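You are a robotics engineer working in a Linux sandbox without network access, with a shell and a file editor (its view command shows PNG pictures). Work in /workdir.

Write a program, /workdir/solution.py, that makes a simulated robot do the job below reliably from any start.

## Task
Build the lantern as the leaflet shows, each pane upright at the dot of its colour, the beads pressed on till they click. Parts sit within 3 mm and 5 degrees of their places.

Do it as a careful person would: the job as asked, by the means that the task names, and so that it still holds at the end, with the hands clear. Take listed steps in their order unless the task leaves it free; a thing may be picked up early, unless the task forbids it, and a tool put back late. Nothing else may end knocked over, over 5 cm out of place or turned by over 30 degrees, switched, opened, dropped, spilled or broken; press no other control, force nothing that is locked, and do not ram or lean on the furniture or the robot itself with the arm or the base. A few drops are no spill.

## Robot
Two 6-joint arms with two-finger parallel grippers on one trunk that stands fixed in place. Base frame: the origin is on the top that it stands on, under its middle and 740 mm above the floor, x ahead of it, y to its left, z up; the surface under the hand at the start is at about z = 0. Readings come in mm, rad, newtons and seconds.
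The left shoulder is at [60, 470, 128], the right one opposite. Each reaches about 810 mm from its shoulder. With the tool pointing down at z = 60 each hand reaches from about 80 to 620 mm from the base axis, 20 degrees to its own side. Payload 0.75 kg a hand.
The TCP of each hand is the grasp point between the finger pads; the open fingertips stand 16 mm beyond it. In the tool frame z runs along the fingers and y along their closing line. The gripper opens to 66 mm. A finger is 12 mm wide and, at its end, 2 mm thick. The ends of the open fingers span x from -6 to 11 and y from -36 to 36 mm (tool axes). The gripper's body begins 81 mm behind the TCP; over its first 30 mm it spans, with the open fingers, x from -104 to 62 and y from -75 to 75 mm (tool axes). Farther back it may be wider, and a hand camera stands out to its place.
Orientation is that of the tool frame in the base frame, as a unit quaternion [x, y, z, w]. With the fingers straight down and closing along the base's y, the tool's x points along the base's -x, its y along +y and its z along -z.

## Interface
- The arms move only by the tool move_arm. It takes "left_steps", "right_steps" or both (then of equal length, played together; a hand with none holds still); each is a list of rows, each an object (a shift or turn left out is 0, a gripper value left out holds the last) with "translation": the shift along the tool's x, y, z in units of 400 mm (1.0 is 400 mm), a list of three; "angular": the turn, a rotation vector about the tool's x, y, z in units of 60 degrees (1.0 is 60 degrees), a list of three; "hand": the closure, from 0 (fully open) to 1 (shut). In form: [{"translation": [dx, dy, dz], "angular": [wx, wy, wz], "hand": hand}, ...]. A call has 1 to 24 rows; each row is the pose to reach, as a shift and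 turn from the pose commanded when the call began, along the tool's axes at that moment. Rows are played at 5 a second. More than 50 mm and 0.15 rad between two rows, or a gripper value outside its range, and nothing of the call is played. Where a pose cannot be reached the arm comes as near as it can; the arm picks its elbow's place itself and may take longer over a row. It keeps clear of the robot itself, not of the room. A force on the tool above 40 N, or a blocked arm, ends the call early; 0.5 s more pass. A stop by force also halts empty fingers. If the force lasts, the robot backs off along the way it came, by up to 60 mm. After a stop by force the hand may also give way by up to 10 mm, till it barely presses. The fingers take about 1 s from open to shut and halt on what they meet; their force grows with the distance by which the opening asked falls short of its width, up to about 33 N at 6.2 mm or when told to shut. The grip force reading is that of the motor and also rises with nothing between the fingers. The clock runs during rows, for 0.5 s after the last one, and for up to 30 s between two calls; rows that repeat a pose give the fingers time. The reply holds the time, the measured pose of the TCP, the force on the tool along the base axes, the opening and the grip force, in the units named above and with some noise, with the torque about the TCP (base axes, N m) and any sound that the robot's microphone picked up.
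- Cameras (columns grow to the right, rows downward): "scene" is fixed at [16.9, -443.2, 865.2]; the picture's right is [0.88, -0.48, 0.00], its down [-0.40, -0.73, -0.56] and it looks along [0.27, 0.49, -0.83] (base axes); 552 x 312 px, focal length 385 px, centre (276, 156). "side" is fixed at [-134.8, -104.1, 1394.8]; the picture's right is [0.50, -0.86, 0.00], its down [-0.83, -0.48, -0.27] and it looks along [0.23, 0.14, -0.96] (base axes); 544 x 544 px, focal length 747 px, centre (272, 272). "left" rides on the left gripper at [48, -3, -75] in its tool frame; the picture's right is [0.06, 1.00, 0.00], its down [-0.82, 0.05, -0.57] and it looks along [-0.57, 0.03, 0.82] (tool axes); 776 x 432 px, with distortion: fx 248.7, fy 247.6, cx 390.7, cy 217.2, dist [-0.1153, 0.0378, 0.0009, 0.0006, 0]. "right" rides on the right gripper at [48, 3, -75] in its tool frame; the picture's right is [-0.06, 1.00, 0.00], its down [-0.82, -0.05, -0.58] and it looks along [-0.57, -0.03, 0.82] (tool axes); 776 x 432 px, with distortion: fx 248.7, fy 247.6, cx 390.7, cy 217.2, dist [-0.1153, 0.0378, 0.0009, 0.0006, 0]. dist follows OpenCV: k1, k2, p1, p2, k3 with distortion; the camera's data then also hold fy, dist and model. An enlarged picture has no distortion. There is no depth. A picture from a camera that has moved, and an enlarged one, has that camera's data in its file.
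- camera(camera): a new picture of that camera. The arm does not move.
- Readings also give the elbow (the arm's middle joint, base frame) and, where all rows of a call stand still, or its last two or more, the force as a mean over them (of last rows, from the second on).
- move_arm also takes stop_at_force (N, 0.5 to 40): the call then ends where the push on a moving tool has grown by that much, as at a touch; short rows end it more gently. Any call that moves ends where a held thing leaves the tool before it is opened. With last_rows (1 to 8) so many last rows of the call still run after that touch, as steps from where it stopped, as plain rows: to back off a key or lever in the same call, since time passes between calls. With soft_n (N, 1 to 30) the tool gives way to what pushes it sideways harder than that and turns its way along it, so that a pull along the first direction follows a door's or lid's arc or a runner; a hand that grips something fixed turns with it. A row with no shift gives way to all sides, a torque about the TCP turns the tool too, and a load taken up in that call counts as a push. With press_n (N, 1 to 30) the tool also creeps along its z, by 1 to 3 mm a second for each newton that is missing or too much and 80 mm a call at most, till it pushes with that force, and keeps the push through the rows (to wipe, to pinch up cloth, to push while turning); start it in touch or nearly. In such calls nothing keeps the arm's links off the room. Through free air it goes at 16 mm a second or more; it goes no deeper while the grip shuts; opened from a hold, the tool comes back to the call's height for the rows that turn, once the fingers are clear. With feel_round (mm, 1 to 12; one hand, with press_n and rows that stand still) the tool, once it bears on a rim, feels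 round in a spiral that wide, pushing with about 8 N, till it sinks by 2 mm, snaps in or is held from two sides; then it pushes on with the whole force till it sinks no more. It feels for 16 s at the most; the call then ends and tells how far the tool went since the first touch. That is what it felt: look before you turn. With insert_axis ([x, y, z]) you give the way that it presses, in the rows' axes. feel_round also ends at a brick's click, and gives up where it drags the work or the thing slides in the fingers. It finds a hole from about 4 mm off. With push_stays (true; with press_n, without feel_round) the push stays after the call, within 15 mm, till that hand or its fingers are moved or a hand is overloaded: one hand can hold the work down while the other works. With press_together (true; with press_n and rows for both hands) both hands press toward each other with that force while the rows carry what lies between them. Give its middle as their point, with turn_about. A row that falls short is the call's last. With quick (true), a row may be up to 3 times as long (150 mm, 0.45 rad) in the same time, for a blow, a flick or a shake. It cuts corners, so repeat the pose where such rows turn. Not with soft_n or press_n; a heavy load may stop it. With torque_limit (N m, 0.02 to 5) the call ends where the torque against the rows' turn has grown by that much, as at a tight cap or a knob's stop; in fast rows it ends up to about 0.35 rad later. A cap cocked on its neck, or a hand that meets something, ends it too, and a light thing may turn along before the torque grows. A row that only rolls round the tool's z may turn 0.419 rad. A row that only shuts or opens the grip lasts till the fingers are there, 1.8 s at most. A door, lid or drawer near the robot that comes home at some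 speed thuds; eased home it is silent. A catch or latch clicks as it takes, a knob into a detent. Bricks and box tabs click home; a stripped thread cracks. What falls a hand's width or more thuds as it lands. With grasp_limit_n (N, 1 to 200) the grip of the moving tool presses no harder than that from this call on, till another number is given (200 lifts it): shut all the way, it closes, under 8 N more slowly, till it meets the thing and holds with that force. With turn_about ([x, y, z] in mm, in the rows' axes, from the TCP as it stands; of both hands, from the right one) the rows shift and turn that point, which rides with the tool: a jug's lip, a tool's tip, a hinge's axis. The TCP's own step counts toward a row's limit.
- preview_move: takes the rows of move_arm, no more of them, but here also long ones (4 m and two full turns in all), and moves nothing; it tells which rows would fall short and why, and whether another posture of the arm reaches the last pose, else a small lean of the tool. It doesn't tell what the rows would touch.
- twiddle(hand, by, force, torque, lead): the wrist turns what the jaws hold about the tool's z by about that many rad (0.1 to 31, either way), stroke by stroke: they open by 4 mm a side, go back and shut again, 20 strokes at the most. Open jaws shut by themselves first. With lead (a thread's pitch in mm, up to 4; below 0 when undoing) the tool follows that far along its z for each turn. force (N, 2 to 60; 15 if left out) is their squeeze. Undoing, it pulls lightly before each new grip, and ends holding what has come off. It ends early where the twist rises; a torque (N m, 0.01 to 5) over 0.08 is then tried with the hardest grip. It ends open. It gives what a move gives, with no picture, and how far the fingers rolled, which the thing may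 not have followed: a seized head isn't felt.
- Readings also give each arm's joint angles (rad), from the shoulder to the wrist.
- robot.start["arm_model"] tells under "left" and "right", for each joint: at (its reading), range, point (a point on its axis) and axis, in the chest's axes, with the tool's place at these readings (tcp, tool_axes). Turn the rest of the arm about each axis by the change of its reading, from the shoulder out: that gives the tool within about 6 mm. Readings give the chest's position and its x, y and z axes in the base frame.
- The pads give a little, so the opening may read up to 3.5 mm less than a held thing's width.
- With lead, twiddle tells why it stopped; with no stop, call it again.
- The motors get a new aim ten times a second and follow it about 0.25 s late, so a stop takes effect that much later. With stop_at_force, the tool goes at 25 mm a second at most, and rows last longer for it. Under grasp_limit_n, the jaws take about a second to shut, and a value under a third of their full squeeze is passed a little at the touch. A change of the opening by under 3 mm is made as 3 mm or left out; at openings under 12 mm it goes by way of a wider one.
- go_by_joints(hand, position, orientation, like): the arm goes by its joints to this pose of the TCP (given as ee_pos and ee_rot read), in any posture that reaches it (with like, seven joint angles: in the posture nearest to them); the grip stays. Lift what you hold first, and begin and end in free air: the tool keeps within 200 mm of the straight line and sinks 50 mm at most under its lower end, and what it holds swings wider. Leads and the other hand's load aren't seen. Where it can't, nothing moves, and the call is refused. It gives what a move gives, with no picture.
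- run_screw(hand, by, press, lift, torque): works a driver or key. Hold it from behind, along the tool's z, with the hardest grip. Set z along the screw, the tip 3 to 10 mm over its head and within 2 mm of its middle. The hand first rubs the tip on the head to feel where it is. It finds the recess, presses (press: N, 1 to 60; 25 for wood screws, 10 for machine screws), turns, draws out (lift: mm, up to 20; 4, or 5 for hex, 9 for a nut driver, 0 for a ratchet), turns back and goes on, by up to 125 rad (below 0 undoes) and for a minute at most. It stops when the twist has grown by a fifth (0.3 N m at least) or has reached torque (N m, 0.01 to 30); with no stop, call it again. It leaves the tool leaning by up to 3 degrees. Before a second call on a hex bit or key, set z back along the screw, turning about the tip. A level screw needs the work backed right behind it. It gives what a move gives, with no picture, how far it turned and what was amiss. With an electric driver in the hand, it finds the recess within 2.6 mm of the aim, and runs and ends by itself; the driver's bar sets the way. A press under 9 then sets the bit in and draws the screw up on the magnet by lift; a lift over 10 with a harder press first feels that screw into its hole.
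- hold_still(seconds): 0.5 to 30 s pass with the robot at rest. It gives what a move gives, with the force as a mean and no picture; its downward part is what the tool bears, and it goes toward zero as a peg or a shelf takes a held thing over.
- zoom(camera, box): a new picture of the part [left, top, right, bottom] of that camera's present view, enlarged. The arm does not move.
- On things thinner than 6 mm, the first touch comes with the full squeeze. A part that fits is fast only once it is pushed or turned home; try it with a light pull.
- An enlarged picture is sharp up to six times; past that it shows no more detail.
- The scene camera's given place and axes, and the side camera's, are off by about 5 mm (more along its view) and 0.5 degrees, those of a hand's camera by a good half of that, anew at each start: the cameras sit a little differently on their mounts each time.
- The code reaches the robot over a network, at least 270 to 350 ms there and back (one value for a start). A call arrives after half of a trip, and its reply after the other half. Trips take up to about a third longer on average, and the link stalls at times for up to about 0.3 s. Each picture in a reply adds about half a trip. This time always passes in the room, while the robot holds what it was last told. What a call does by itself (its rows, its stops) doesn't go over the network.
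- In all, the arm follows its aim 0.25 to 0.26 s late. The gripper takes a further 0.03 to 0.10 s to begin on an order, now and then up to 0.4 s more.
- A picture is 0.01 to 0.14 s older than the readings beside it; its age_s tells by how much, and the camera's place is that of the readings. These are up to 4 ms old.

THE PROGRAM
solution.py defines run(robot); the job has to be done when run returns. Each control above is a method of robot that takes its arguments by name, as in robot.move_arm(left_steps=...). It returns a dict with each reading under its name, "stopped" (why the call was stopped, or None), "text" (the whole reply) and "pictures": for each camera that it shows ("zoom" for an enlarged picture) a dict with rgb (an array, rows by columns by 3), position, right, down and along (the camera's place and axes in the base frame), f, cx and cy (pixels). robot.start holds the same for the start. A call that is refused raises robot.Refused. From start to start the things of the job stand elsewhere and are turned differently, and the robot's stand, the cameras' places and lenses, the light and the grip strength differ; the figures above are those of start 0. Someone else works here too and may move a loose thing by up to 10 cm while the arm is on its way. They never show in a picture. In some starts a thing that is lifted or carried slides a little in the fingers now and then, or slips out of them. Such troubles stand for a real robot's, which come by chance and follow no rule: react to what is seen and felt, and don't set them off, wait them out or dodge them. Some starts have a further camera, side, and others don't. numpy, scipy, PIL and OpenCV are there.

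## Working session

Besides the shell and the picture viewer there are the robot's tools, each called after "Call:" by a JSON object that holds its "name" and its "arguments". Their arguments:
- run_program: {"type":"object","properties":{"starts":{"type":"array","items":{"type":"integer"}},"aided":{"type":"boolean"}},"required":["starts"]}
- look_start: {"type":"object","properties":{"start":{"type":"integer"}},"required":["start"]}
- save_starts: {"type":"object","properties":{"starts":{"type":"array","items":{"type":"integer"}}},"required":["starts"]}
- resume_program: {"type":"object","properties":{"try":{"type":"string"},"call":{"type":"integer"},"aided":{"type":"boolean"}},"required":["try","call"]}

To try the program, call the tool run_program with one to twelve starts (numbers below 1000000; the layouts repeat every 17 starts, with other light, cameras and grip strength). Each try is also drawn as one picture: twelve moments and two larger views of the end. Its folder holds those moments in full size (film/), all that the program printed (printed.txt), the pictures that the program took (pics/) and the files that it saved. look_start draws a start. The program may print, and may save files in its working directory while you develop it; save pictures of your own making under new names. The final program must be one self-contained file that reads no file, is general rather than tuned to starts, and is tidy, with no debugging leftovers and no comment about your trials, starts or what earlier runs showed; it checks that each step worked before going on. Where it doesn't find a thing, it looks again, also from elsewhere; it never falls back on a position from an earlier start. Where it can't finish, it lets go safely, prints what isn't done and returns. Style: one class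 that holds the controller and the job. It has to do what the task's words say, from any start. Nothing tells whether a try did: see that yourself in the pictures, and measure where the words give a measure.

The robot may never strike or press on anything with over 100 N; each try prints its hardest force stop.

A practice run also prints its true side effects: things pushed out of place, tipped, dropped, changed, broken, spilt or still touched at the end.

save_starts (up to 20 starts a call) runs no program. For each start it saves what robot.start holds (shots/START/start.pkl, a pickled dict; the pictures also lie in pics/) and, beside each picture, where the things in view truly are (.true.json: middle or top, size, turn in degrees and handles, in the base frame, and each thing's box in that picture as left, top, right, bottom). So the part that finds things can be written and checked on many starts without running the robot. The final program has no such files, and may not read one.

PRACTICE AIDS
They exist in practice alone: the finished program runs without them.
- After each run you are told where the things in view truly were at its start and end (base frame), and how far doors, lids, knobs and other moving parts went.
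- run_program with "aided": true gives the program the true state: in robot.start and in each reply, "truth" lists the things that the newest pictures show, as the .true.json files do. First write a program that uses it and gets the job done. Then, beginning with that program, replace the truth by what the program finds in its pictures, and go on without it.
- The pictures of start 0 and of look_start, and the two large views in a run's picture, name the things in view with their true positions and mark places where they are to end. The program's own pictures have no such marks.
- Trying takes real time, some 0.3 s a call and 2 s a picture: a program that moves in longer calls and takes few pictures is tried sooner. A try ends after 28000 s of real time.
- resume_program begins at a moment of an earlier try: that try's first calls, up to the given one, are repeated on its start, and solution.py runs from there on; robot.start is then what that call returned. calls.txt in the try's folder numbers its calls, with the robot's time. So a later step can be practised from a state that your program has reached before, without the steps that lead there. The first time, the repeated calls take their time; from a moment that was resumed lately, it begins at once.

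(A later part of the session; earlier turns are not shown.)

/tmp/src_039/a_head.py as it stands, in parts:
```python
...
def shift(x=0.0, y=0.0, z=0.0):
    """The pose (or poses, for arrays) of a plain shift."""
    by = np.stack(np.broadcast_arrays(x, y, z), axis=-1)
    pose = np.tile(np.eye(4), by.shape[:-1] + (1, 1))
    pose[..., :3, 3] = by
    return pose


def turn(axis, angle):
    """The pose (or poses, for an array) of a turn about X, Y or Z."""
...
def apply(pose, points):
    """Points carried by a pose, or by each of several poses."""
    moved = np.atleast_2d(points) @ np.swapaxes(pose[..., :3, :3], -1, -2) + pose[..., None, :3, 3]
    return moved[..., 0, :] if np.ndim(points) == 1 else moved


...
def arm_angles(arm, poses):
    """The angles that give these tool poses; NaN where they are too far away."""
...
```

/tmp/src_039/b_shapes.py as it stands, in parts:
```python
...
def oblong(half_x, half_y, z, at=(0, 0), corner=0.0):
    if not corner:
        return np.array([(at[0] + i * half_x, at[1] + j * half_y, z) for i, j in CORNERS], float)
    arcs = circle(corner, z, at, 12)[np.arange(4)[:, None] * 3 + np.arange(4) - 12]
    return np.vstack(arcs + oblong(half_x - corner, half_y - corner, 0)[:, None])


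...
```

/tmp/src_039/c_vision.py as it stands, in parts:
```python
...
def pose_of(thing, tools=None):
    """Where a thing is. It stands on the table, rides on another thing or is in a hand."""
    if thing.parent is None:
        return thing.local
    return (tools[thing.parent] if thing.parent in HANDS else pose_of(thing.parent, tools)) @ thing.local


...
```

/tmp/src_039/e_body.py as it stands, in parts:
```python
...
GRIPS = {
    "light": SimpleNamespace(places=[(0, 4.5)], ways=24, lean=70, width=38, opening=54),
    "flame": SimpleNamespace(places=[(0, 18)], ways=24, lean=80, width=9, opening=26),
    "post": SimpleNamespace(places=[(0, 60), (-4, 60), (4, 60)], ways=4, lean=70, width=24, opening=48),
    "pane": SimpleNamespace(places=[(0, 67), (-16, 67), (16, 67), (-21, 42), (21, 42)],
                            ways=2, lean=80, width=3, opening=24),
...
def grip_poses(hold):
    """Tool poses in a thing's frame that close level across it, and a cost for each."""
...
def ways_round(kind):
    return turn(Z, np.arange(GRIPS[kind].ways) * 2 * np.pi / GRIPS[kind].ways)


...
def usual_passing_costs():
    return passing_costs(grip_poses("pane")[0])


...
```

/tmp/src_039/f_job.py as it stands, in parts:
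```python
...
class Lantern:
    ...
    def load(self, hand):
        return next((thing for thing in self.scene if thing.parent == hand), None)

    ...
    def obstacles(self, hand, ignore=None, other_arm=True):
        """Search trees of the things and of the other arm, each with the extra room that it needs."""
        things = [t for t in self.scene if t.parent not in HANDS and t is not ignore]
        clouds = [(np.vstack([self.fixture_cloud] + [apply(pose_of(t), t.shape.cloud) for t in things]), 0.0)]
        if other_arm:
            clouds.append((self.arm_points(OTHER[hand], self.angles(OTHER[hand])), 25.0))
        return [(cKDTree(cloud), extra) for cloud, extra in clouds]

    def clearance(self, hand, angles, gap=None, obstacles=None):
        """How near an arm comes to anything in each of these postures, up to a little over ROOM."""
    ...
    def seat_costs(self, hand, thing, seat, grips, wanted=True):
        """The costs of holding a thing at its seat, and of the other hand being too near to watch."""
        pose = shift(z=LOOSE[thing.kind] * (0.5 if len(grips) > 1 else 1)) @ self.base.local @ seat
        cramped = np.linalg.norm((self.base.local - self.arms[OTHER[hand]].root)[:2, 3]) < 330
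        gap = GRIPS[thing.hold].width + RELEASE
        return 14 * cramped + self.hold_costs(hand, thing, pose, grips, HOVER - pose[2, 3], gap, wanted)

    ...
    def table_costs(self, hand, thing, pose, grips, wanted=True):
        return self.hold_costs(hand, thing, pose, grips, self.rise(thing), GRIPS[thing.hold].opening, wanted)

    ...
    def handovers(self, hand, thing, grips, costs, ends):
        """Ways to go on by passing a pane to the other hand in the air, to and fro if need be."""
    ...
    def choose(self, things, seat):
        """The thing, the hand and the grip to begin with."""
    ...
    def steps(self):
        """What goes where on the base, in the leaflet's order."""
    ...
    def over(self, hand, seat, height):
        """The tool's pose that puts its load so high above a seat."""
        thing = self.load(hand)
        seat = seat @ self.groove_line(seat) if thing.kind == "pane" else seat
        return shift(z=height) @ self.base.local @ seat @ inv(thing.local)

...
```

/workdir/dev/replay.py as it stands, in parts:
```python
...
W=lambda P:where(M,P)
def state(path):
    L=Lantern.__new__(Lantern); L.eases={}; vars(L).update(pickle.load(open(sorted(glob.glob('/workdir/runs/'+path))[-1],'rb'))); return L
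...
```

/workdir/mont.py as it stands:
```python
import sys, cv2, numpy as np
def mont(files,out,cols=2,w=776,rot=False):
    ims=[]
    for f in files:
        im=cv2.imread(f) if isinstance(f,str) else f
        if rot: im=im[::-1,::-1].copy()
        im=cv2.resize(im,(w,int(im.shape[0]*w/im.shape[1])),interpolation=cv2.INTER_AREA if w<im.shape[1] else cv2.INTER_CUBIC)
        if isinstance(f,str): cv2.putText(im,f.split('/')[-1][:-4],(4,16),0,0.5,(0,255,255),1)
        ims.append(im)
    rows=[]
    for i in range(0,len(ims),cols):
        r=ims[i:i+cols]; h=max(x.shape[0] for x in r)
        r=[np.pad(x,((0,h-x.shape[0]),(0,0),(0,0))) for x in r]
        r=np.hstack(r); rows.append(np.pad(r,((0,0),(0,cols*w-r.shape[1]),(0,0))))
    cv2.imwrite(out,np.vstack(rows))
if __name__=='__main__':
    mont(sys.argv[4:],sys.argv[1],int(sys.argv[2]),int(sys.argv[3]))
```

```bash
cd /workdir; dev/lb 039_start74 'fit_roof' 'CHECK|find |find_|try_out|take_stock|poise|sink \S+ (5|0) ' 120 | head -62; ls runs/039_start74/v*bead.jpg | head -70 | tr '\n' ' ' | sed 's/runs.039_start74.//g; s/_measure_bead.jpg//g'
```

```text
1037 choose bead left at (294.5 0.8 0|0 0 0) tilt 10
1043 locate bead True gain 0.85 be90/65 (293.2 0.2 -0.8|0 0 0)
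1048 close_on gap 16.3 force 33.5 (-2.4 0 20.0|-162.0 67.3 -14.2)
1057 measure True part (1.9 1.6 -0.4|-0.1 -0.4 0) base (0 -0.6 0|0 0 0) wr [0.2 -0.1 0.2] S57 1:42/5:57 be57/101
1060 measure True part (-0.2 0 -0.1|0 0 0) base (0.2 0.1 0|0 0 0.1) wr [-0.1 0. -0.2] S41 0.25:41/1:45/5:49 be41/98
1068 sink 7.4 10 (0.2 -0.8 8.9|-0.3 -0.2 0.1) F 3 -1 13
1072 measure True part (0.1 0 -0.1|0 0 0) base (0.1 0 0|0 0 0) wr [-0. 0. -0.] S46 be46/94
1076 sink 7.4 10 (-0.3 -0.6 8.9|-0.1 -0.2 -0.2) F -1 2 12
1080 measure True part (0.1 0 0|0 0 0) base (-0.1 0.1 0|0 0 0) wr [0.1 0. 0.2] S51 be51/94
1085 sink 7.8 10 (0.3 -0.3 9.2|-0.1 -0.1 0.2) F 2 -3 14
1089 measure True part (-0.1 0 0|0 0 0) base (0 -0.1 0|0 0 0) wr [-0.1 -0.1 -0.1] S48 be48/93
1096 sink 7.6 10 (0.2 -0.9 9.2|-0.1 0 0.2) F 1 2 15
1100 measure True part (0 0 0.1|0 0 0) base (0.1 -0.1 0|0 0 0) wr [0.1 0. -0. ] S38 0.25:38/1:48/5:48 be38/94
1105 sink 7.4 10 (-0.8 -0.2 8.8|0 -0.2 -0.1) F -4 3 12
1109 measure True part (0 0 0.2|0 0 0) base (0 0 0|0 0 0) wr [-0. 0.1 -0. ] S50 be50/94
1114 sink 7.2 10 (0.4 0.2 8.7|-0.1 0 0) F 2 0 16
1118 measure True part (0.2 -0.1 -0.2|0 0 0) base (-0.1 0.1 0|0 0 0) wr [0.1 -0. -0.1] S50 be50/100
1124 sink 7.3 10 (0.8 -0.2 8.8|-0.2 -0.1 -0.1) F -3 3 15
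1126 enter False
1127 insert False
1132 measure True part (-0.7 0.1 0.5|0 0 0) base (-0.2 -0.1 0|0 0 -0.1) wr [0.1 -0.2 0.3] S54 be54/100
1135 measure True part (-0.1 0 0|0 0 0) base (-0.2 -0.1 0|0 0 0.1) wr [0. -0.1 -0.3] S46 be46/99
1140 sink 6.9 10 (-0.2 0.5 8.3|0 -0.2 0) F 0 2 15
1144 measure True part (-0.1 0 0|0 0 0) base (0 0 0|0 0 0) wr [-0.1 -0.3 0.2] S55 be55/96
1151 sink 6.8 10 (-0.1 -0.1 8.3|0 -0.1 0) F -2 3 13
1155 measure True part (0.1 0 0|0 0 0) base (0 0 0|0 0 0) wr [0. 0.2 -0.3] S55 be55/96
1160 sink 6.6 10 (0 -0.5 8.0|-0.1 0 -0.1) F 2 -2 16
1164 measure True part (-0.1 0 0.2|0 0 0) base (0 0 0|0 0 0) wr [0. -0.1 0. ] S53 be53/94
1170 sink 6.4 10 (0.1 0.1 7.8|-0.2 -0.1 0) F -2 4 14
1174 measure True part (0 0 -0.2|0 0 0) base (-0.1 -0.1 0|0 0 0) wr [-0.2 0. 0.2] S54 be54/96
1180 sink 6.6 10 (1.0 -0.7 8.1|-0.3 -0.3 0.2) F 4 -2 13
1184 measure True part (0.1 0 0.1|0 0 0) base (0.1 0 0|0 0 0) wr [0.2 0.1 -0.1] S48 be48/98
1190 sink 6.6 10 (-0.3 -0.5 8.0|0 0 0) F -4 4 12
1194 measure True part (0 0 -0.1|0 0 0) base (0.1 0 0|0 0 0) wr [-0. 0. 0.1] S52 be52/95
1203 measure True part (0.2 0 0.2|0 0 0) base (0.1 0 0|0 0 0) wr [0.2 -0. 0.3] S45 be45/88
1203 enter True
1205  ['heard: snap']
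1208 insert True
1210 measure True part (0.3 1.4 -0.6|0.4 -0.2 0) base (1.1 1.2 0|0 0 -0.3) wr S73 be73/112
1210 check [-0.03 0.41 -0.15] 0.5 True
1210 check True
1210 choose bead left at (222.5 84.5 0|0 0 0) tilt 10
1216 locate bead True gain 0.87 be89/65 (221.4 83.5 -1.8|0 0 0)
1221 close_on gap 16.3 force 33.0 (-3.8 0 20.5|161.8 66.7 14.6)
1230 measure True part (0.4 1.7 0|0 0 0) base (0.6 0.1 0|0 0 0) wr [0.8 0.1 0.2] S36 1:36/5:33 be36/119
1233 measure True part (1.5 0.2 -2.5|0 1.6 0) base (-0.2 0.1 0|0 0 0) wr [-0.1 -0.3 0.1] S53 0.25:39/1:37/5:53 be53/81
1239 sink 8.8 10 (0.2 0.5 10.1|0.1 -0.2 0.3) F 0 3 14
1243 measure True part (0.2 0 0.2|0 0 0) base (0 0.1 0|0 0 0) wr [-0.1 0.2 -0. ] S49 be49/81
1247 sink 8.3 10 (0.4 -0.3 9.3|0 0.1 -0.1) F -2 3 14
1251 measure True part (-0.3 0 -0.2|0 0 0) base (0 0 0|0 0 0) wr [-0. -0.2 -0.1] S48 be48/81
1255 sink 7.6 10 (0.8 0.4 9.1|0.1 -0.2 -0.1) F 3 -2 16
1259 measure True part (0.1 0 -0.1|0 0 0) base (-0.1 -0.1 0|0 0 0) wr [-0.1 0.1 0.3] S53 be53/79
1266 sink 8.2 10 (0.4 0 9.7|0.1 -0.2 0) F 2 -2 16
1270 measure True part (-0.1 0 0.1|0 0 0) base (0 0.1 0|0 0 0) wr [0. -0. -0.3] S53 be53/80
1274 sink 8.1 10 (0.4 -0.4 9.2|0 -0.2 0) F -2 4 12
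1278 measure True part (0.5 0.2 -1.4|0 -0.1 0) base (0 -0.1 0|0 0 0) wr [-0.1 -0.1 0.2] S59 0.25:42/1:51/5:59 be59/81
1284 sink 9.1 10 (-0.2 0.1 10.6|0.1 0 0) F -4 5 14
1288 measure True part (0 0 0|0 0 0) base (-0.4 0.1 0|0 0 0.1) wr [-0.1 -0.1 -0.1] S59 be59/77
1292 sink 9.2 10 (0.5 -0.1 10.7|0.1 -0.1 -0.1) F 1 -1 17
1294 enter False
1295 insert False
1305 measure True part (-1.9 -0.2 2.8|0 0 0) base (0 -0.4 0|0 0 0) wr [0.4 -0. 0.6] S49 be49/118 be81/59
v211_locate_bead.jpg v212 v213 v214 v215 v216 v217 v218 v219 v220 v221 v222 v223 v224 v225 v226 v227 v228 v229 v230 v231 v232 v233 v234 v235 v236 v237 v238 v239 v240 v241 v242 v243 v244 v245 v246 v247 v248 v249 v250_locate_bead.jpg v251 v252 v253 v254 v255 v256 v257 v258 v259 v260 v261 v262 v263 v264 v265 v266 v267 v268 v269 v270 v271 v272 v273 v274 v275 v276 v277_locate_bead.jpg v278 v279 v280 
```

```bash
cd /workdir/runs/039_start74; python3 ../../mont.py ../../m1.png 3 640 v212* v213* v214* v215* v216* v219* v245* v246* v251* v252* v253* v254* v255* v266* v267*
```

```text
(no output)
```

View /workdir/m1.png

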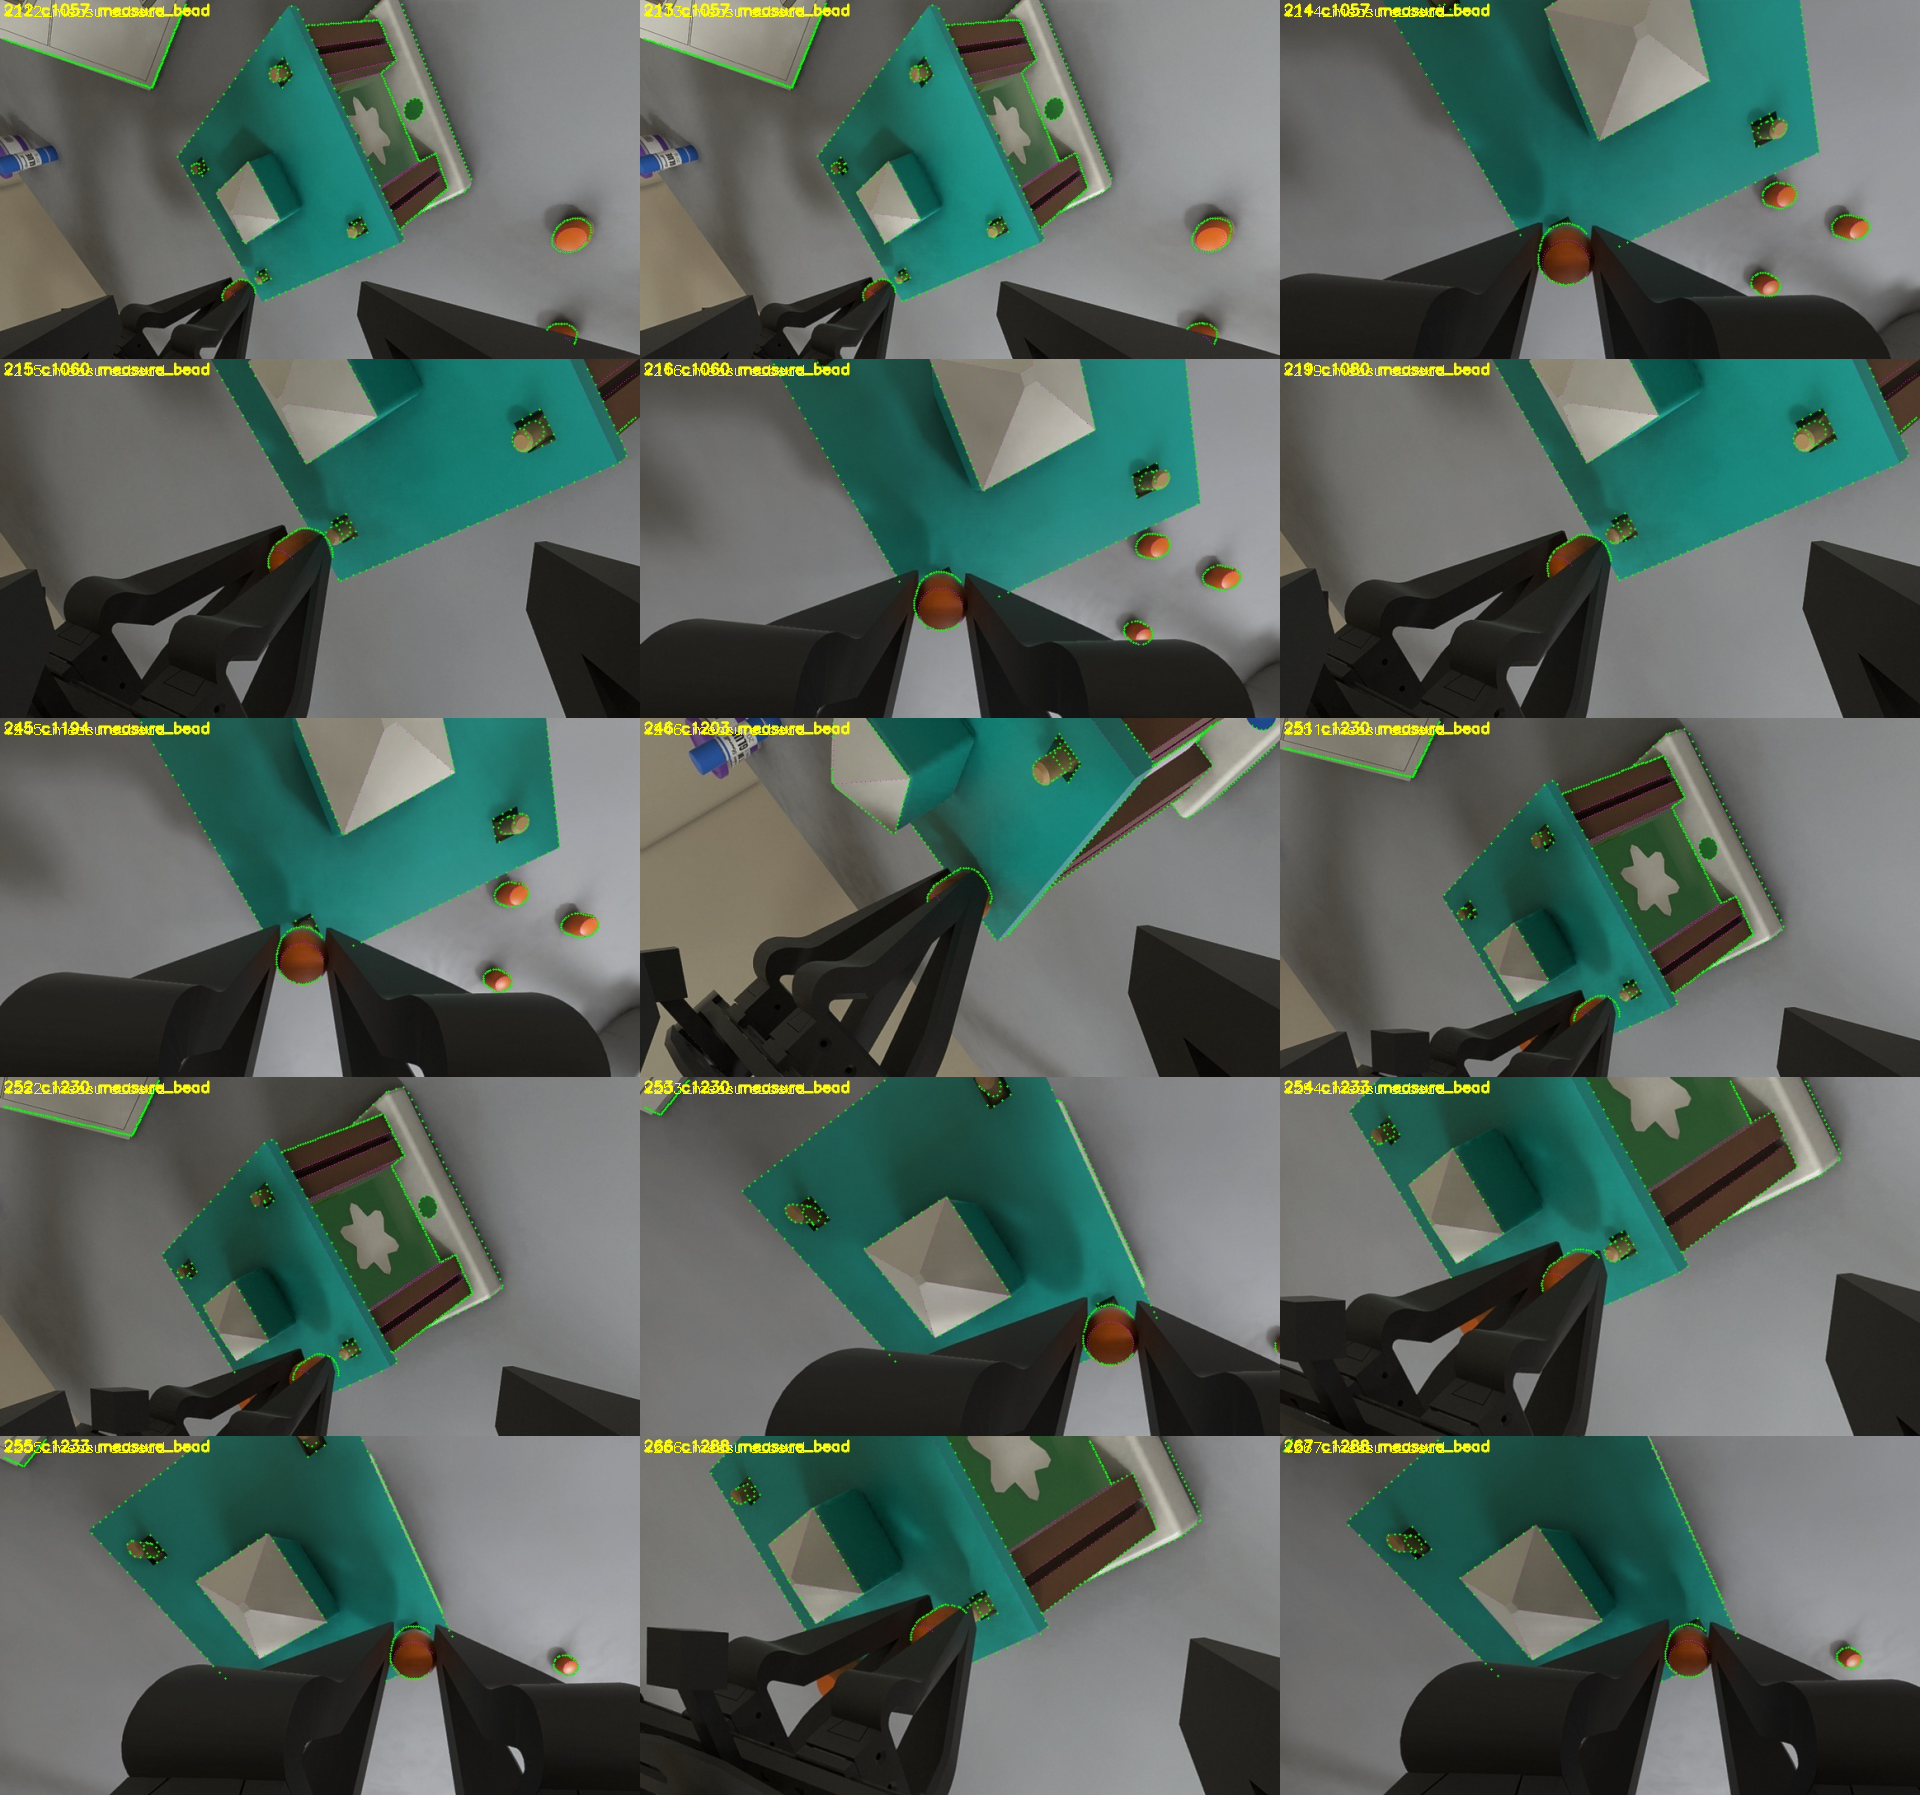

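```bash
cd /workdir; grep -rl "feel_round" dev/*.py /tmp/src_* /tmp/*.py 2>/dev/null | head; grep -il "felt\|spiral\|feel" runs/*/log.txt runs/*/printed.txt runs/*/calls.txt 2>/dev/null | head; ls runs | wc -l; du -sh runs; df -h /workdir | tail -1; head -5 runs/039_start74/calls.txt; dev/lg 039_start72 . 150 | awk '/fit_bead/{n++} n==2' | grep -v poise | sed -n '8,60p' | cut -c1-110
```

```text
116
15G	runs
/dev/vda        252G   16G   66G  20% /
1 2.4 s move_arm
2 4.8 s move_arm
3 5.9 s go_by_joints
4 8.5 s move_arm
5 9.6 s go_by_joints
715 measure True part (0 0 -0.2|0 0 0) base (0.4 0.1 0|0 0 -0.1) wr [0.4 0.4 -0.1] S67 ba28/142 pa85/7 pa0/9 r
719 sink 5.9 0 (0.2 -0.2 6.4|0.1 -0.1 0.3) F 1 0 5
720 sink 2.4 0 (0.1 -1.1 2.5|0.2 -0.3 0) F 2 -1 5
723 measure True part (0 0.4 -0.5|0 0.1 0) base (0.7 -0.5 0|0 0 -0.1) wr [-0. -0.2 0.1] S53 0.25:39/1:53 ba35/
723 enter True
724 sink -1.2 0 (-0.1 -1.5 1.4|-0.2 -0.3 -0.2) F -1 0 9
725 sink -0.1 5 (0.3 -1.3 1.3|-0.4 -0.1 -0.2) F 0 -4 8
726 sink -0.2 10 (0.5 -1.1 1.3|-0.4 -0.4 -0.2) F 2 -7 11
727 sink -0.3 15 (0.5 -0.7 1.0|-0.2 -0.3 0.1) F 4 -5 11
728 sink -0.6 20 (0.4 -0.4 0.5|-0.1 -0.2 0) F 0 -8 18
729 sink -1.0 25 (0.1 1.9 -3.0|0.7 0.2 0) F 3 -6 18
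730 sink -6.9 0 (-0.7 -0.9 -2.3|-0.5 0.1 0.1) F 1 8 13
731 sink -3.8 5 (-0.5 -0.4 -2.5|-0.4 0.3 0.1) F -3 2 11
732 sink -4.0 10 (0 0.6 -2.6|-0.3 0 0.1) F -1 2 12
733 sink -4.1 15 (0.1 0.6 -2.7|-0.1 0 0.1) F -1 2 15
734 sink -4.2 20 (0.2 0.7 -2.7|0 0 -0.2) F -2 1 18
735 sink -4.2 25 (0.2 0.9 -2.7|0 -0.3 0.3) F 2 4 25
736 NOTE move_arm None ['heard: snap']
736 sink -4.2 30 (0.5 0.9 -3.1|0.1 -0.1 0.2) F -3 9 28
737 NOTE move_arm None ['heard: pop']
739 insert True
741 measure True part (-0.1 0 1.4|0.2 -0.2 0) base (-0.1 -0.4 0|0 0 0.1) wr S88 ba23/102 pa100/41 pa0/6 ro72/2
741 check [-0.46 -0.38 1.12] 0.2 False
749 sink 2.6 0 (-0.8 -0.4 2.0|0.5 0.1 0.1) F 3 1 4
750 sink -1.9 0 (-1.4 -1.8 -1.1|0 0.1 -0.2) F -1 -3 7
751 sink -5.1 0 (-1.1 -2.4 -1.2|-0.6 0 -0.3) F -1 -1 9
752 sink -2.8 5 (-1.1 -1.7 -1.0|-0.5 -0.1 -0.1) F -3 0 6
753 sink -2.6 10 (-1.1 -0.6 -2.0|-0.2 0 -0.4) F -3 -2 11
754 sink -3.5 15 (-0.9 -0.6 -2.1|-0.2 0.2 -0.3) F -4 1 15
755 sink -3.6 20 (-0.7 -0.6 -2.0|-0.1 0 -0.2) F 0 -1 19
756 sink -3.6 25 (-0.6 -0.5 -2.2|0 -0.2 -0.3) F -2 -6 19
757 sink -3.7 30 (-0.7 -0.4 -2.0|0 0 0) F -2 -5 24
758 sink -3.5 35 (-0.2 -0.4 -1.9|-0.1 -0.1 0) F 3 -9 28
760 press_top 
762 measure True part (0.2 0.2 1.2|0.1 -0.1 0) base (0.5 1.1 0|0 0 0.1) wr S77 ba33/69 pa97/41 pa0/5 ro84/319 
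762 check [-0.08 0.01 1. ] 0.1 False
768 sink 0.6 0 (0.8 -0.8 -0.1|0.1 0.1 0.3) F 2 1 4
769 sink -4.1 0 (0.7 -2.2 -0.8|-0.4 -0.4 -0.2) F 0 0 8
770 sink -2.4 5 (0.6 -2.0 -1.1|-0.4 -0.3 0) F 1 -2 9
771 sink -2.6 10 (0.3 -1.2 -1.5|0 -0.2 -0.1) F -2 3 14
772 NOTE move_arm None ['heard: snap']
772 sink -3.0 15 (0.7 -0.9 -2.3|0 -0.3 -0.2) F 3 -2 16
774 press_top 
776 measure True part (0 0.2 0|0.1 -0.1 0) base (0 0.4 0|0 0 0) wr S78 ba33/68 pa95/42 pa0/5 ro84/332 po93/43 
776 check [-0.18 -0.03 -0.12] 0.1 True
776 check True
```

```bash
cd /workdir; for r in 52 54 56 68 78 82; do echo == $r; dev/lg 039_start$r . 170 | grep -v -E 'CHECK|poise|find_|try_out|find (leaf|block|post|light)' | grep -B3 -A3 -m3 RAISE | sed -E 's/ (ro|pa|po|li|ba)[0-9]+\/[0-9]+//g' | cut -c1-140 | head -22; done
```

```text
== 52
613 check True
613 choose bead right at (161.5 -251.8 0|0 0 0) tilt 10
617 locate bead False gain 0.00 be0/65 (161.5 -251.8 0|0 0 0)
617 RAISE in take RuntimeError("the bead isn't where it was")
633 follow_base (369.4 -46.7 0|0 0 75.4)
633 find bead 0.37@129,-117 0.40@182,-162 0.37@265,-126
633 take_stock True
== 54
380 measure True part (-0.3 0.3 -0.7|0.6 0 -0.4) base (0 -0.2 0|0 0 0.3) wr S60 [0, 3.8, -0.6, -0.1]
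380 check [0.03 -0.34 -0.24] 0.6 False
380 check True
380 RAISE in choose RuntimeError('no hand can bring a pane to its place')
398 follow_base (183.9 45.3 0|0 0 67.4)
398 find roof 0.52@305,388
398 find bead 0.42@151,-111 0.35@151,-73 0.47@297,-66 0.41@224,-90
398 take_stock True
398 RAISE in choose RuntimeError('no hand can bring a pane to its place')
413 follow_base (183.8 44.8 0|0 0 67.5)
413 find roof 0.57@305,388
413 find bead 0.43@297,-66 0.43@151,-74 0.40@151,-112 0.42@224,-91
--
428 find roof 0.60@305,388
428 find bead 0.58@297,-66 0.52@151,-112 0.54@151,-74 0.53@224,-91
428 take_stock True
428 RAISE in choose RuntimeError('no hand can bring a pane to its place')
443 follow_base (184.1 45.0 0|0 0 67.5)
443 find roof 0.55@305,388
443 find bead 0.52@298,-66 0.46@151,-74 0.40@152,-112 0.39@225,-91
== 56
600 locate pane True gain 0.78 (75.8 0.6 6.0|-2.3 -2.3 90.0)
604 close_on gap 1.8 force 33.3 (-27.4 0 76.7|0 159.6 -0.1)
613 measure False part (0 0 0|0 0 0) base (0 0 0|0 0 0) wr [0. 0. 0.] S47 1:47/5:48
613 RAISE in line_up RuntimeError("the pane or the base isn't where it should be")
634 follow_base (162.9 47.7 0|0 0 16.9)
634 find roof 0.47@410,441
634 find bead 0.44@313,-85 0.36@158,-138 0.39@118,-132 0.37@143,-77
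== 68
511 check True
511 choose roof left at (349.2 518.8 0|0 0 36.7) tilt 20
517 locate roof False gain 0.02 (349.2 518.8 0|0 0 36.7)
517 RAISE in take RuntimeError("the roof isn't where it was")
534 follow_base (316.8 57.0 0|0 0 66.7)
534 find roof 0.36@354,597
534 find bead 0.30@122,-32 0.32@191,-37 0.27@137,7 0.26@86,-158
--
630 check False
630 choose bead left at (292.3 113.6 117.9|-0.5 -0.2 21.7) tilt 10
637 measure True part (0 -0.2 0.2|-0.1 0 0) base (0.1 0.8 0|0 0 0) wr S55 be55/63 [0, 0, 0, 0]
643 RAISE in close_on RuntimeError('the fingers missed the bead')
662 follow_base (316.1 56.4 0|0 0 65.8)
662 find bead 0.33@121,-33 0.25@86,-159 0.26@136,6
662 take_stock True
--
832 insert False
840 choose bead left at (181.4 100.4 0|0 0 90.0) tilt 20
843 locate bead True gain 0.42 be44/72 (182.6 100.1 0.5|0 0 90.0)
849 RAISE in close_on RuntimeError('the fingers missed the bead')
865 follow_base (315.9 55.2 0|0 0 66.1)
865 find bead 0.40@121,-34 0.44@183,101 0.36@136,6 0.27@85,-160
== 78
1182 check True
1182 choose bead left at (250.8 292.2 0|0 0 0) tilt 10
1186 locate bead True gain 0.89 be72/66 (250.6 292.7 -0.6|0 0 0)
1193 RAISE in close_on RuntimeError('the fingers missed the bead')
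1209 follow_base (208.7 62.6 0|0 0 94.2)
1209 find bead 0.37@382,151 0.31@277,355 0.35@90,71 0.19@273,221
1209 take_stock True
== 82
766 check True
766 choose bead right at (85.6 -181.0 0|0 0 0) tilt 20
772 locate bead False gain 0.00 be0/64 (85.6 -181.0 0|0 0 0)
772 RAISE in take RuntimeError("the bead isn't where it was")
788 follow_base (324.7 66.6 0|0 0 40.7)
788 find bead 0.37@70,-128 0.44@117,-57
788 take_stock True
```

```bash
cd /workdir/dev; export OMP_NUM_THREADS=1; cat > t54.py <<'E'
from replay import *
L=state('039_start54/ck_0380_trouble*')
names=[(x,z,l) for x,z in GRIPS['pane'].places for l in range(-80,81,10)]
grips,extras=grip_poses('pane')
for step in L.steps():
    if step.kind!='pane': continue
    p=next(t for t in L.scene if t.colour==step.colour)
    if p.seated: continue
    print(p.colour,W(L.base.local@step.seat))
    for h in HANDS:
        e=L.seat_costs(h,p,step.seat,grips)
        print(' seat',h,[(int(w),names[g],round(float(e[w,g]),1)) for w,g in zip(*np.nonzero(np.isfinite(e)))])
        e=L.table_costs(h,p,pose_of(p),grips)
        print(' table',h,sorted(set(names[g] for w,g in zip(*np.nonzero(np.isfinite(e))) if names[g][1]==42)))
    try:
        t,h,g=L.choose([p],step.seat); print(' choose',h,W(g))
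    except RuntimeError as e: print(e)
    break
U=usual_passing_costs()
print('takings with any giver:',sorted(set(names[t%len(names)] for t in np.flatnonzero(np.isfinite(U).any(axis=0)))))
print('givers:',sorted(set(names[t] for t in np.flatnonzero(np.isfinite(U).any(axis=1)))))
for t in np.flatnonzero(np.isfinite(U).any(axis=0)):
    if names[t%len(names)][1]==67 and names[t%len(names)][0]>=0 and t<len(names): print(names[t],[names[g] for g in np.flatnonzero(np.isfinite(U[:,t]))])
E
python3 t54.py; dev=..; ./lg 039_start54 'choose pane|handed|close_on gap 1\.' 120
```

```text
blue (200.1 83.1 20.0|0.0 0.0 157.4)
 seat left [(0, (0, 67, -30), 3.1), (0, (0, 67, -20), 1.8), (0, (0, 67, -10), 1.6), (0, (0, 67, 0), 1.5), (0, (-16, 67, -50), 7.1), (0, (-16, 67, -40), 3.0), (0, (-16, 67, -30), 3.0), (0, (-16, 67, -20), 3.1), (0, (-16, 67, -10), 3.4), (0, (-16, 67, 0), 5.9), (0, (16, 67, 0), 6.9), (0, (16, 67, 10), 5.8), (1, (0, 67, -30), 3.1), (1, (0, 67, -20), 1.6), (1, (0, 67, -10), 1.2), (1, (0, 67, 0), 1.6), (1, (-16, 67, -40), 4.7), (1, (-16, 67, -30), 3.6), (1, (-16, 67, -20), 3.5), (1, (-16, 67, -10), 3.9), (1, (-16, 67, 0), 6.9), (1, (16, 67, 0), 6.1), (1, (16, 67, 40), 4.1), (1, (16, 67, 50), 8.4)]
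 table left []
 seat right []
 table right [(-21, 42, -50), (-21, 42, -40), (-21, 42, -30), (-21, 42, -20), (-21, 42, -10), (-21, 42, 0), (-21, 42, 10), (-21, 42, 20), (-21, 42, 50), (21, 42, -40), (21, 42, -30), (21, 42, -20), (21, 42, -10), (21, 42, 0), (21, 42, 10), (21, 42, 20), (21, 42, 30)]
no hand can bring a pane to its place
takings with any giver: [(-21, 42, 10), (-21, 42, 20), (-21, 42, 30), (-21, 42, 40), (-21, 42, 50), (-21, 42, 60), (-21, 42, 70), (-21, 42, 80), (-16, 67, 0), (-16, 67, 10), (-16, 67, 20), (-16, 67, 30), (-16, 67, 40), (-16, 67, 50), (-16, 67, 60), (-16, 67, 70), (-16, 67, 80), (0, 67, -70), (0, 67, -60), (0, 67, -50), (0, 67, -40), (0, 67, -30), (0, 67, -20), (0, 67, -10), (0, 67, 0), (0, 67, 10), (0, 67, 20), (0, 67, 30), (0, 67, 40), (0, 67, 50), (0, 67, 60), (0, 67, 70), (16, 67, -80), (16, 67, -70), (16, 67, -60), (16, 67, -50), (16, 67, -40), (16, 67, -30), (16, 67, -20), (16, 67, -10), (16, 67, 0), (21, 42, -80), (21, 42, -70), (21, 42, -60), (21, 42, -50), (21, 42, -40), (21, 42, -30), (21, 42, -20), (21, 42, -10), (21, 42, 0)]
givers: [(-21, 42, 10), (-21, 42, 20), (-21, 42, 30), (-21, 42, 40), (-21, 42, 50), (-21, 42, 60), (-21, 42, 70), (-21, 42, 80), (-16, 67, 0), (-16, 67, 10), (-16, 67, 20), (-16, 67, 30), (-16, 67, 40), (-16, 67, 50), (-16, 67, 60), (-16, 67, 70), (-16, 67, 80), (0, 67, -70), (0, 67, -60), (0, 67, -50), (0, 67, -40), (0, 67, -30), (0, 67, -20), (0, 67, -10), (0, 67, 0), (0, 67, 10), (0, 67, 20), (0, 67, 30), (0, 67, 40), (0, 67, 50), (0, 67, 60), (0, 67, 70), (16, 67, -80), (16, 67, -70), (16, 67, -60), (16, 67, -50), (16, 67, -40), (16, 67, -30), (16, 67, -20), (16, 67, -10), (16, 67, 0), (21, 42, -80), (21, 42, -70), (21, 42, -60), (21, 42, -50), (21, 42, -40), (21, 42, -30), (21, 42, -20), (21, 42, -10), (21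, 42, 0)]
(0, 67, -70) [(-21, 42, 40), (-21, 42, 50)]
(0, 67, -60) [(-21, 42, 40), (-21, 42, 50), (-21, 42, 60)]
(0, 67, -50) [(-21, 42, 50), (-21, 42, 60), (-21, 42, 70)]
(0, 67, -40) [(-21, 42, 60), (-21, 42, 70), (-21, 42, 80)]
(0, 67, -30) [(-21, 42, 60), (-21, 42, 70), (-21, 42, 80)]
(0, 67, -20) [(-21, 42, 70), (-21, 42, 80)]
(0, 67, -10) [(-21, 42, 80)]
(0, 67, 0) [(21, 42, -80)]
(0, 67, 10) [(21, 42, -80), (21, 42, -70)]
(0, 67, 20) [(21, 42, -80), (21, 42, -70), (21, 42, -60)]
(0, 67, 30) [(21, 42, -80), (21, 42, -70), (21, 42, -60), (21, 42, -50)]
(0, 67, 40) [(21, 42, -80), (21, 42, -70), (21, 42, -60), (21, 42, -50)]
(0, 67, 50) [(21, 42, -70), (21, 42, -60), (21, 42, -50)]
(0, 67, 60) [(21, 42, -60), (21, 42, -50), (21, 42, -40)]
(0, 67, 70) [(21, 42, -50), (21, 42, -40)]
(16, 67, -80) [(-16, 67, 10), (-16, 67, 20), (-16, 67, 30), (-16, 67, 40), (-21, 42, 20), (-21, 42, 30), (-21, 42, 40)]
(16, 67, -70) [(-16, 67, 20), (-16, 67, 30), (-16, 67, 40), (-16, 67, 50), (-21, 42, 30), (-21, 42, 40), (-21, 42, 50)]
(16, 67, -60) [(-16, 67, 30), (-16, 67, 40), (-21, 42, 40), (-21, 42, 50), (-21, 42, 60)]
(16, 67, -50) [(-16, 67, 70), (-21, 42, 40), (-21, 42, 50), (-21, 42, 60), (-21, 42, 70)]
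(16, 67, -40) [(-16, 67, 60), (-16, 67, 70), (-16, 67, 80), (-21, 42, 50), (-21, 42, 60), (-21, 42, 70), (-21, 42, 80)]
(16, 67, -30) [(-16, 67, 50), (-16, 67, 60), (-16, 67, 70), (-16, 67, 80), (-21, 42, 60), (-21, 42, 70), (-21, 42, 80)]
(16, 67, -20) [(-16, 67, 60), (-16, 67, 70), (-16, 67, 80), (-21, 42, 60), (-21, 42, 70), (-21, 42, 80)]
(16, 67, -10) [(-16, 67, 70), (-16, 67, 80), (-21, 42, 70), (-21, 42, 80)]
(16, 67, 0) [(-16, 67, 80), (-21, 42, 80)]
332 choose pane right at (341.2 -323.7 6.0|-0.4 1.9 -156.9) tilt 20
443 choose pane right at (300.5 -229.4 6.0|0 -0.1 -156.8) tilt 50
478 CHECKPOINT handed real 1273 cpu 117
614 choose pane right at (319.9 -277.1 6.7|-0.3 1.6 -156.6) tilt 10
687 choose pane right at (281.2 -186.7 8.4|0.1 -0.6 -156.4) tilt 10
```

```bash
cd /workdir/dev; export OMP_NUM_THREADS=1; cat > t54.py <<'E'
from replay import *
import e_body
names=[(x,z,l) for x,z in GRIPS['pane'].places for l in range(-80,81,10)]
grips,extras=grip_poses('pane')
def spots(xs,ys,zs,rolls):
    x,y,z,yaw,roll=map(np.ravel,np.meshgrid(xs,ys,zs,np.arange(0,360,20)*DEG,np.array(rolls)*DEG))
    S=shift(x,y,z)@turn(Z,yaw)@turn(Y,roll); e_body.passing_spots=M.passing_spots=lambda:S
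for opt in [((180,260,340),(-120,0,120),(220,290),range(-60,61,20)),((180,270,360),(-120,0,120),(230,330,430),range(-60,61,20)),((200,330),(-120,0,120),(250,400),range(-80,81,20)),((200,330),(-120,0,120),(250,380,500),range(-60,61,20))]:
  spots(*opt)
  for ck in ('039_start54/ck_0380_trouble*','038_start64/ck_0346*'):
    L=state(ck); t0=time.time()
    for t in L.scene: vars(t).setdefault('rest',np.eye(4))
    step=next(s for s in L.steps() if s.colour=='blue'); p=next(t for t in L.scene if t.colour=='blue')
    ends={h:extras+L.seat_costs(h,p,step.seat,grips).min(axis=0) for h in HANDS}
    costs=(extras+L.table_costs('right',p,pose_of(p),grips)).min(axis=0)
    ways=list(itertools.islice(L.handovers('right',p,grips,costs,ends),200))
    print(opt[2],ck[:11],f'{time.time()-t0:.0f}s',len(ways),len(set(w.grip for w in ways)),[(names[w.grip],round(w.cost),int(w.spot[2,3])) for w in ways[:3]+ways[-1:]])
E
python3 t54.py
```

```text
(220, 290) 039_start54 6s 0 0 []
(220, 290) 038_start64 3s 7 1 [((21, 42, -50), 52, 220), ((21, 42, -50), 52, 220), ((21, 42, -50), 52, 220), ((21, 42, -50), 86, 220)]
(230, 330, 430) 039_start54 4s 0 0 []
(230, 330, 430) 038_start64 4s 0 0 []
(250, 400) 039_start54 3s 0 0 []
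(250, 400) 038_start64 3s 0 0 []
(250, 380, 500) 039_start54 3s 0 0 []
(250, 380, 500) 038_start64 3s 0 0 []
```

```bash
cd /workdir/dev; export OMP_NUM_THREADS=1; cat > t54.py <<'E'
from replay import *
import e_body
def spots(xs,ys,zs,rolls,tips=(0,),ystep=20):
    x,y,z,yaw,roll,tip=map(np.ravel,np.meshgrid(xs,ys,zs,np.arange(0,360,ystep)*DEG,np.array(rolls)*DEG,np.array(tips)*DEG))
    S=shift(x,y,z)@turn(Z,yaw)@turn(X,tip)@turn(Y,roll); e_body.passing_spots=M.passing_spots=lambda:S
top=[(0,67),(-16,67),(16,67)]
for places in (top+[(-21,42),(21,42)],top+[(-21,24),(21,24)],top+[(-21,42),(21,42),(-21,24),(21,24)]):
 GRIPS['pane'].places=places; grip_poses.cache_clear(); usual_passing_costs.cache_clear()
 names=[(x,z,l) for x,z in GRIPS['pane'].places for l in range(-80,81,10)]
 grips,extras=grip_poses('pane')
 for opt in [((180,260,340),(-120,0,120),(220,290),range(-60,61,20)),((180,260,340),(-120,0,120),(170,230),range(-60,61,20)),((200,300),(-100,0,100),(220,),range(-60,61,20),(-25,0,25))]:
  spots(*opt)
  for ck in ('039_start54/ck_0380_trouble*','038_start64/ck_0346*'):
    L=state(ck); t0=time.time()
    for t in L.scene: vars(t).setdefault('rest',np.eye(4))
    step=next(s for s in L.steps() if s.colour=='blue'); p=next(t for t in L.scene if t.colour=='blue')
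    ends={h:extras+L.seat_costs(h,p,step.seat,grips).min(axis=0) for h in HANDS}
    costs=(extras+L.table_costs('right',p,pose_of(p),grips)).min(axis=0)
    ways=list(itertools.islice(L.handovers('right',p,grips,costs,ends),200))
    print(len(places),places[-1],opt[2],ck[:11],f'{time.time()-t0:.0f}s',len(ways),len(set(w.grip for w in ways)),[(names[w.grip],round(w.cost),int(w.spot[2,3])) for w in ways[:2]+ways[-1:]])
E
python3 t54.py
```

```text
5 (21, 42) (220, 290) 039_start54 6s 0 0 []
5 (21, 42) (220, 290) 038_start64 3s 7 1 [((21, 42, -50), 52, 220), ((21, 42, -50), 52, 220), ((21, 42, -50), 86, 220)]
5 (21, 42) (170, 230) 039_start54 4s 35 10 [((21, 42, -30), 50, 170), ((21, 42, -40), 50, 170), ((-21, 42, 50), 86, 170)]
5 (21, 42) (170, 230) 038_start64 4s 31 9 [((21, 42, -30), 50, 170), ((21, 42, -40), 50, 170), ((21, 42, -40), 86, 230)]
5 (21, 42) (220,) 039_start54 4s 0 0 []
5 (21, 42) (220,) 038_start64 4s 6 1 [((21, 42, -50), 52, 220), ((21, 42, -50), 86, 220), ((21, 42, -50), 87, 220)]
5 (21, 24) (220, 290) 039_start54 6s 24 7 [((21, 24, -40), 47, 220), ((-16, 67, 50), 52, 220), ((-21, 24, 50), 85, 220)]
5 (21, 24) (220, 290) 038_start64 3s 28 7 [((21, 24, -50), 18, 220), ((21, 24, -40), 50, 220), ((-21, 24, 40), 85, 220)]
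5 (21, 24) (170, 230) 039_start54 4s 26 8 [((21, 24, -40), 47, 170), ((21, 24, -40), 48, 230), ((-21, 24, 50), 84, 230)]
5 (21, 24) (170, 230) 038_start64 4s 32 8 [((21, 24, -50), 18, 230), ((21, 24, -40), 50, 230), ((16, 67, -50), 84, 230)]
5 (21, 24) (220,) 039_start54 4s 13 6 [((21, 24, -40), 48, 220), ((16, 67, -30), 80, 220), ((-21, 24, 50), 85, 220)]
5 (21, 24) (220,) 038_start64 4s 20 6 [((21, 24, -50), 19, 220), ((21, 24, -40), 50, 220), ((21, 24, -40), 84, 220)]
7 (21, 24) (220, 290) 039_start54 9s 67 14 [((21, 24, -40), 47, 220), ((21, 24, -30), 48, 220), ((-21, 24, 50), 85, 220)]
7 (21, 24) (220, 290) 038_start64 5s 80 18 [((21, 24, -50), 18, 220), ((21, 24, -30), 50, 220), ((21, 24, -40), 85, 220)]
7 (21, 24) (170, 230) 039_start54 6s 78 15 [((21, 42, -30), 47, 170), ((21, 42, -40), 47, 170), ((-21, 24, 50), 84, 170)]
7 (21, 24) (170, 230) 038_start64 6s 81 15 [((21, 24, -50), 18, 230), ((21, 42, -30), 49, 170), ((21, 42, -40), 85, 230)]
7 (21, 24) (220,) 039_start54 5s 32 9 [((21, 24, -40), 48, 220), ((16, 67, -30), 80, 220), ((-21, 24, 50), 85, 220)]
7 (21, 24) (220,) 038_start64 6s 43 9 [((21, 24, -50), 19, 220), ((21, 24, -40), 50, 220), ((21, 24, -40), 84, 220)]
```

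```bash
cd /workdir/dev; export OMP_NUM_THREADS=1; cat > t13.py <<'E'
from replay import *
L=state('039_start64/ck_*survey*')
p=next(t for t in L.scene if t.kind=='light'); p.hold='flame'
tilt=np.arange(-80,81,5)*DEG
grips=shift(0,0,18+8*np.cos(tilt)+6.5*np.abs(np.sin(tilt)))@turn(Y,np.pi-tilt)@shift(z=-PAD)
seat=shift(z=DECK)
for h in HANDS:
    e=L.seat_costs(h,p,seat,grips); t=L.table_costs(h,p,p.local,grips)
    for g in range(len(grips)):
        out=[]
        for w in np.flatnonzero(np.isfinite(e[:,g])):
            a=arm_angles(L.arms[h],L.base.local@seat@ways_round('light')[w]@grips[g])
            out.append((int(w*15),round(float(e[w,g]),1),round(float(L.clearance(h,a[None],23,L.obstacles(h,p,False))[0]),1)))
        if out: print(h,round(tilt[g]/DEG),'table',t[:,g].min().round(1),out)
E
python3 t13.py; grep -h -A14 'choose light' ../runs/038_start64/log.txt | cut -c1-150 | sed -n '3,22p'; grep -l 'gap [45]\.[0-9] force' ../runs/*/log.txt
```

```text
left -55 table inf [(90, 4.7, 4.5)]
left -50 table 2.0 [(90, 3.8, 4.5), (180, 6.6, 1.2)]
left 50 table 2.8 [(0, 7.0, 1.2), (270, 4.3, 4.5)]
left 55 table inf [(270, 4.2, 4.5)]
left 60 table inf [(270, 4.6, 4.5)]
right -55 table inf [(270, 5.1, 4.5)]
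right -50 table inf [(180, 6.7, 1.2), (270, 4.0, 4.5)]
right 50 table inf [(0, 7.2, 1.2), (90, 4.3, 4.5)]
right 55 table inf [(90, 4.1, 4.5)]
right 60 table inf [(90, 5.5, 4.5)]
[67 162s] locate light True gain 0.41 li70/175 (336.3 390.0 1.5|0.0 0.0 0.0)
[72 170s] close_on gap 5.5 force 33.0 (-23.4 0.0 25.3|-111.5 85.4 -52.3)
[73 172s] CHECKPOINT took_light real 194 cpu 20
[82 196s] measure True part (-0.4 -0.4 -2.3|0.7 1.2 0.7) base (-0.3 -0.1 0.0|0.0 0.0 -0.0) wr [-0.1 -0.2  0.1] S68 ba85/444 li68/203 []
[82 196s] CHECKPOINT lined real 228 cpu 22
[86 205s] measure True part (-0.1 -0.0 0.0|0.0 0.0 0.0) base (-0.1 -0.0 0.0|0.0 0.0 0.0) wr [ 0.3 -0.1 -0.3] S68 ba78/335 li68/101 []
[87 209s]    poise 1.2 (1.1 -0.1 8.3|0.3 0.3 0.1) F -1 4 3
[88 212s]    poise 1.8 (-0.3 -1.6 9.2|0.0 0.3 0.0) F 1 -2 4
[89 214s]    poise 0.4 (-0.1 0.4 7.6|0.1 -0.1 0.1) F 1 -3 4
[90 216s]    sink 3.6 0 (0.1 0.9 3.7|0.1 -0.1 0.1) F 2 -2 3
[91 217s]    sink -0.3 0 (0.1 0.9 2.0|0.0 -0.4 -0.2) F -5 12 5
[92 219s]    sink 0.4 5 (-0.2 0.3 1.5|-0.0 -0.0 -0.2) F 2 -2 8
[95 220s] measure True part (0.0 -0.0 -0.0|0.0 -0.0 -0.0) base (-0.0 -0.0 0.0|0.0 0.0 -0.0) wr [-0.2 -0.2  0.1] S78 ba85/370 li78/52 []
[95 220s] enter True
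../runs/038_start64/log.txt
../runs/039_start64/log.txt
```

```bash
cd /workdir/dev; export OMP_NUM_THREADS=1; cat > t13.py <<'E'
from replay import *
for run in ('038_start64','039_start64'):
    L=state(run+'/ck_0082_lined*' if run<'039' else run+'/ck_0081_lined*'); h,seat=L.lined; p=L.load(h)
    out=[]
    for z in (0,2.7,6,10,15):
        P=L.over(h,seat,z); a=arm_angles(L.arms[h],P)
        out.append([round(float(L.clearance(h,a[None],g,L.obstacles(h,p,False))[0]),1) for g in (5,23)])
    print(run,'tilt',np.degrees(np.arccos(-P[2,2])).round(1),out,L.seat_costs(h,p,seat,inv(p.local)[None]).min())
    rods=apply(inv(L.over(h,seat,8))@L.base.local,np.vstack([oblong(42,42,124),oblong(42,42,100)])); print(rods[np.argsort(rods[:,2])[:4]].round())
E
python3 t13.py
```

```text
038_start64 tilt 49.2 [[2.7, 2.7], [2.0, 2.0], [3.0, 3.0], [5.6, 3.6], [8.8, 3.7]] 6.5719593725499035
[[ 23. -41. -72.]
 [ 21.  43. -71.]
 [  4. -42. -56.]
 [  3.  42. -55.]]
039_start64 tilt 46.9 [[0.0, 0.0], [0.0, 0.0], [0.6, 0.6], [3.3, 2.3], [6.7, 2.5]] inf
[[ 19. -40. -74.]
 [ 16.  44. -72.]
 [  2. -41. -58.]
 [ -1.  43. -56.]]
```

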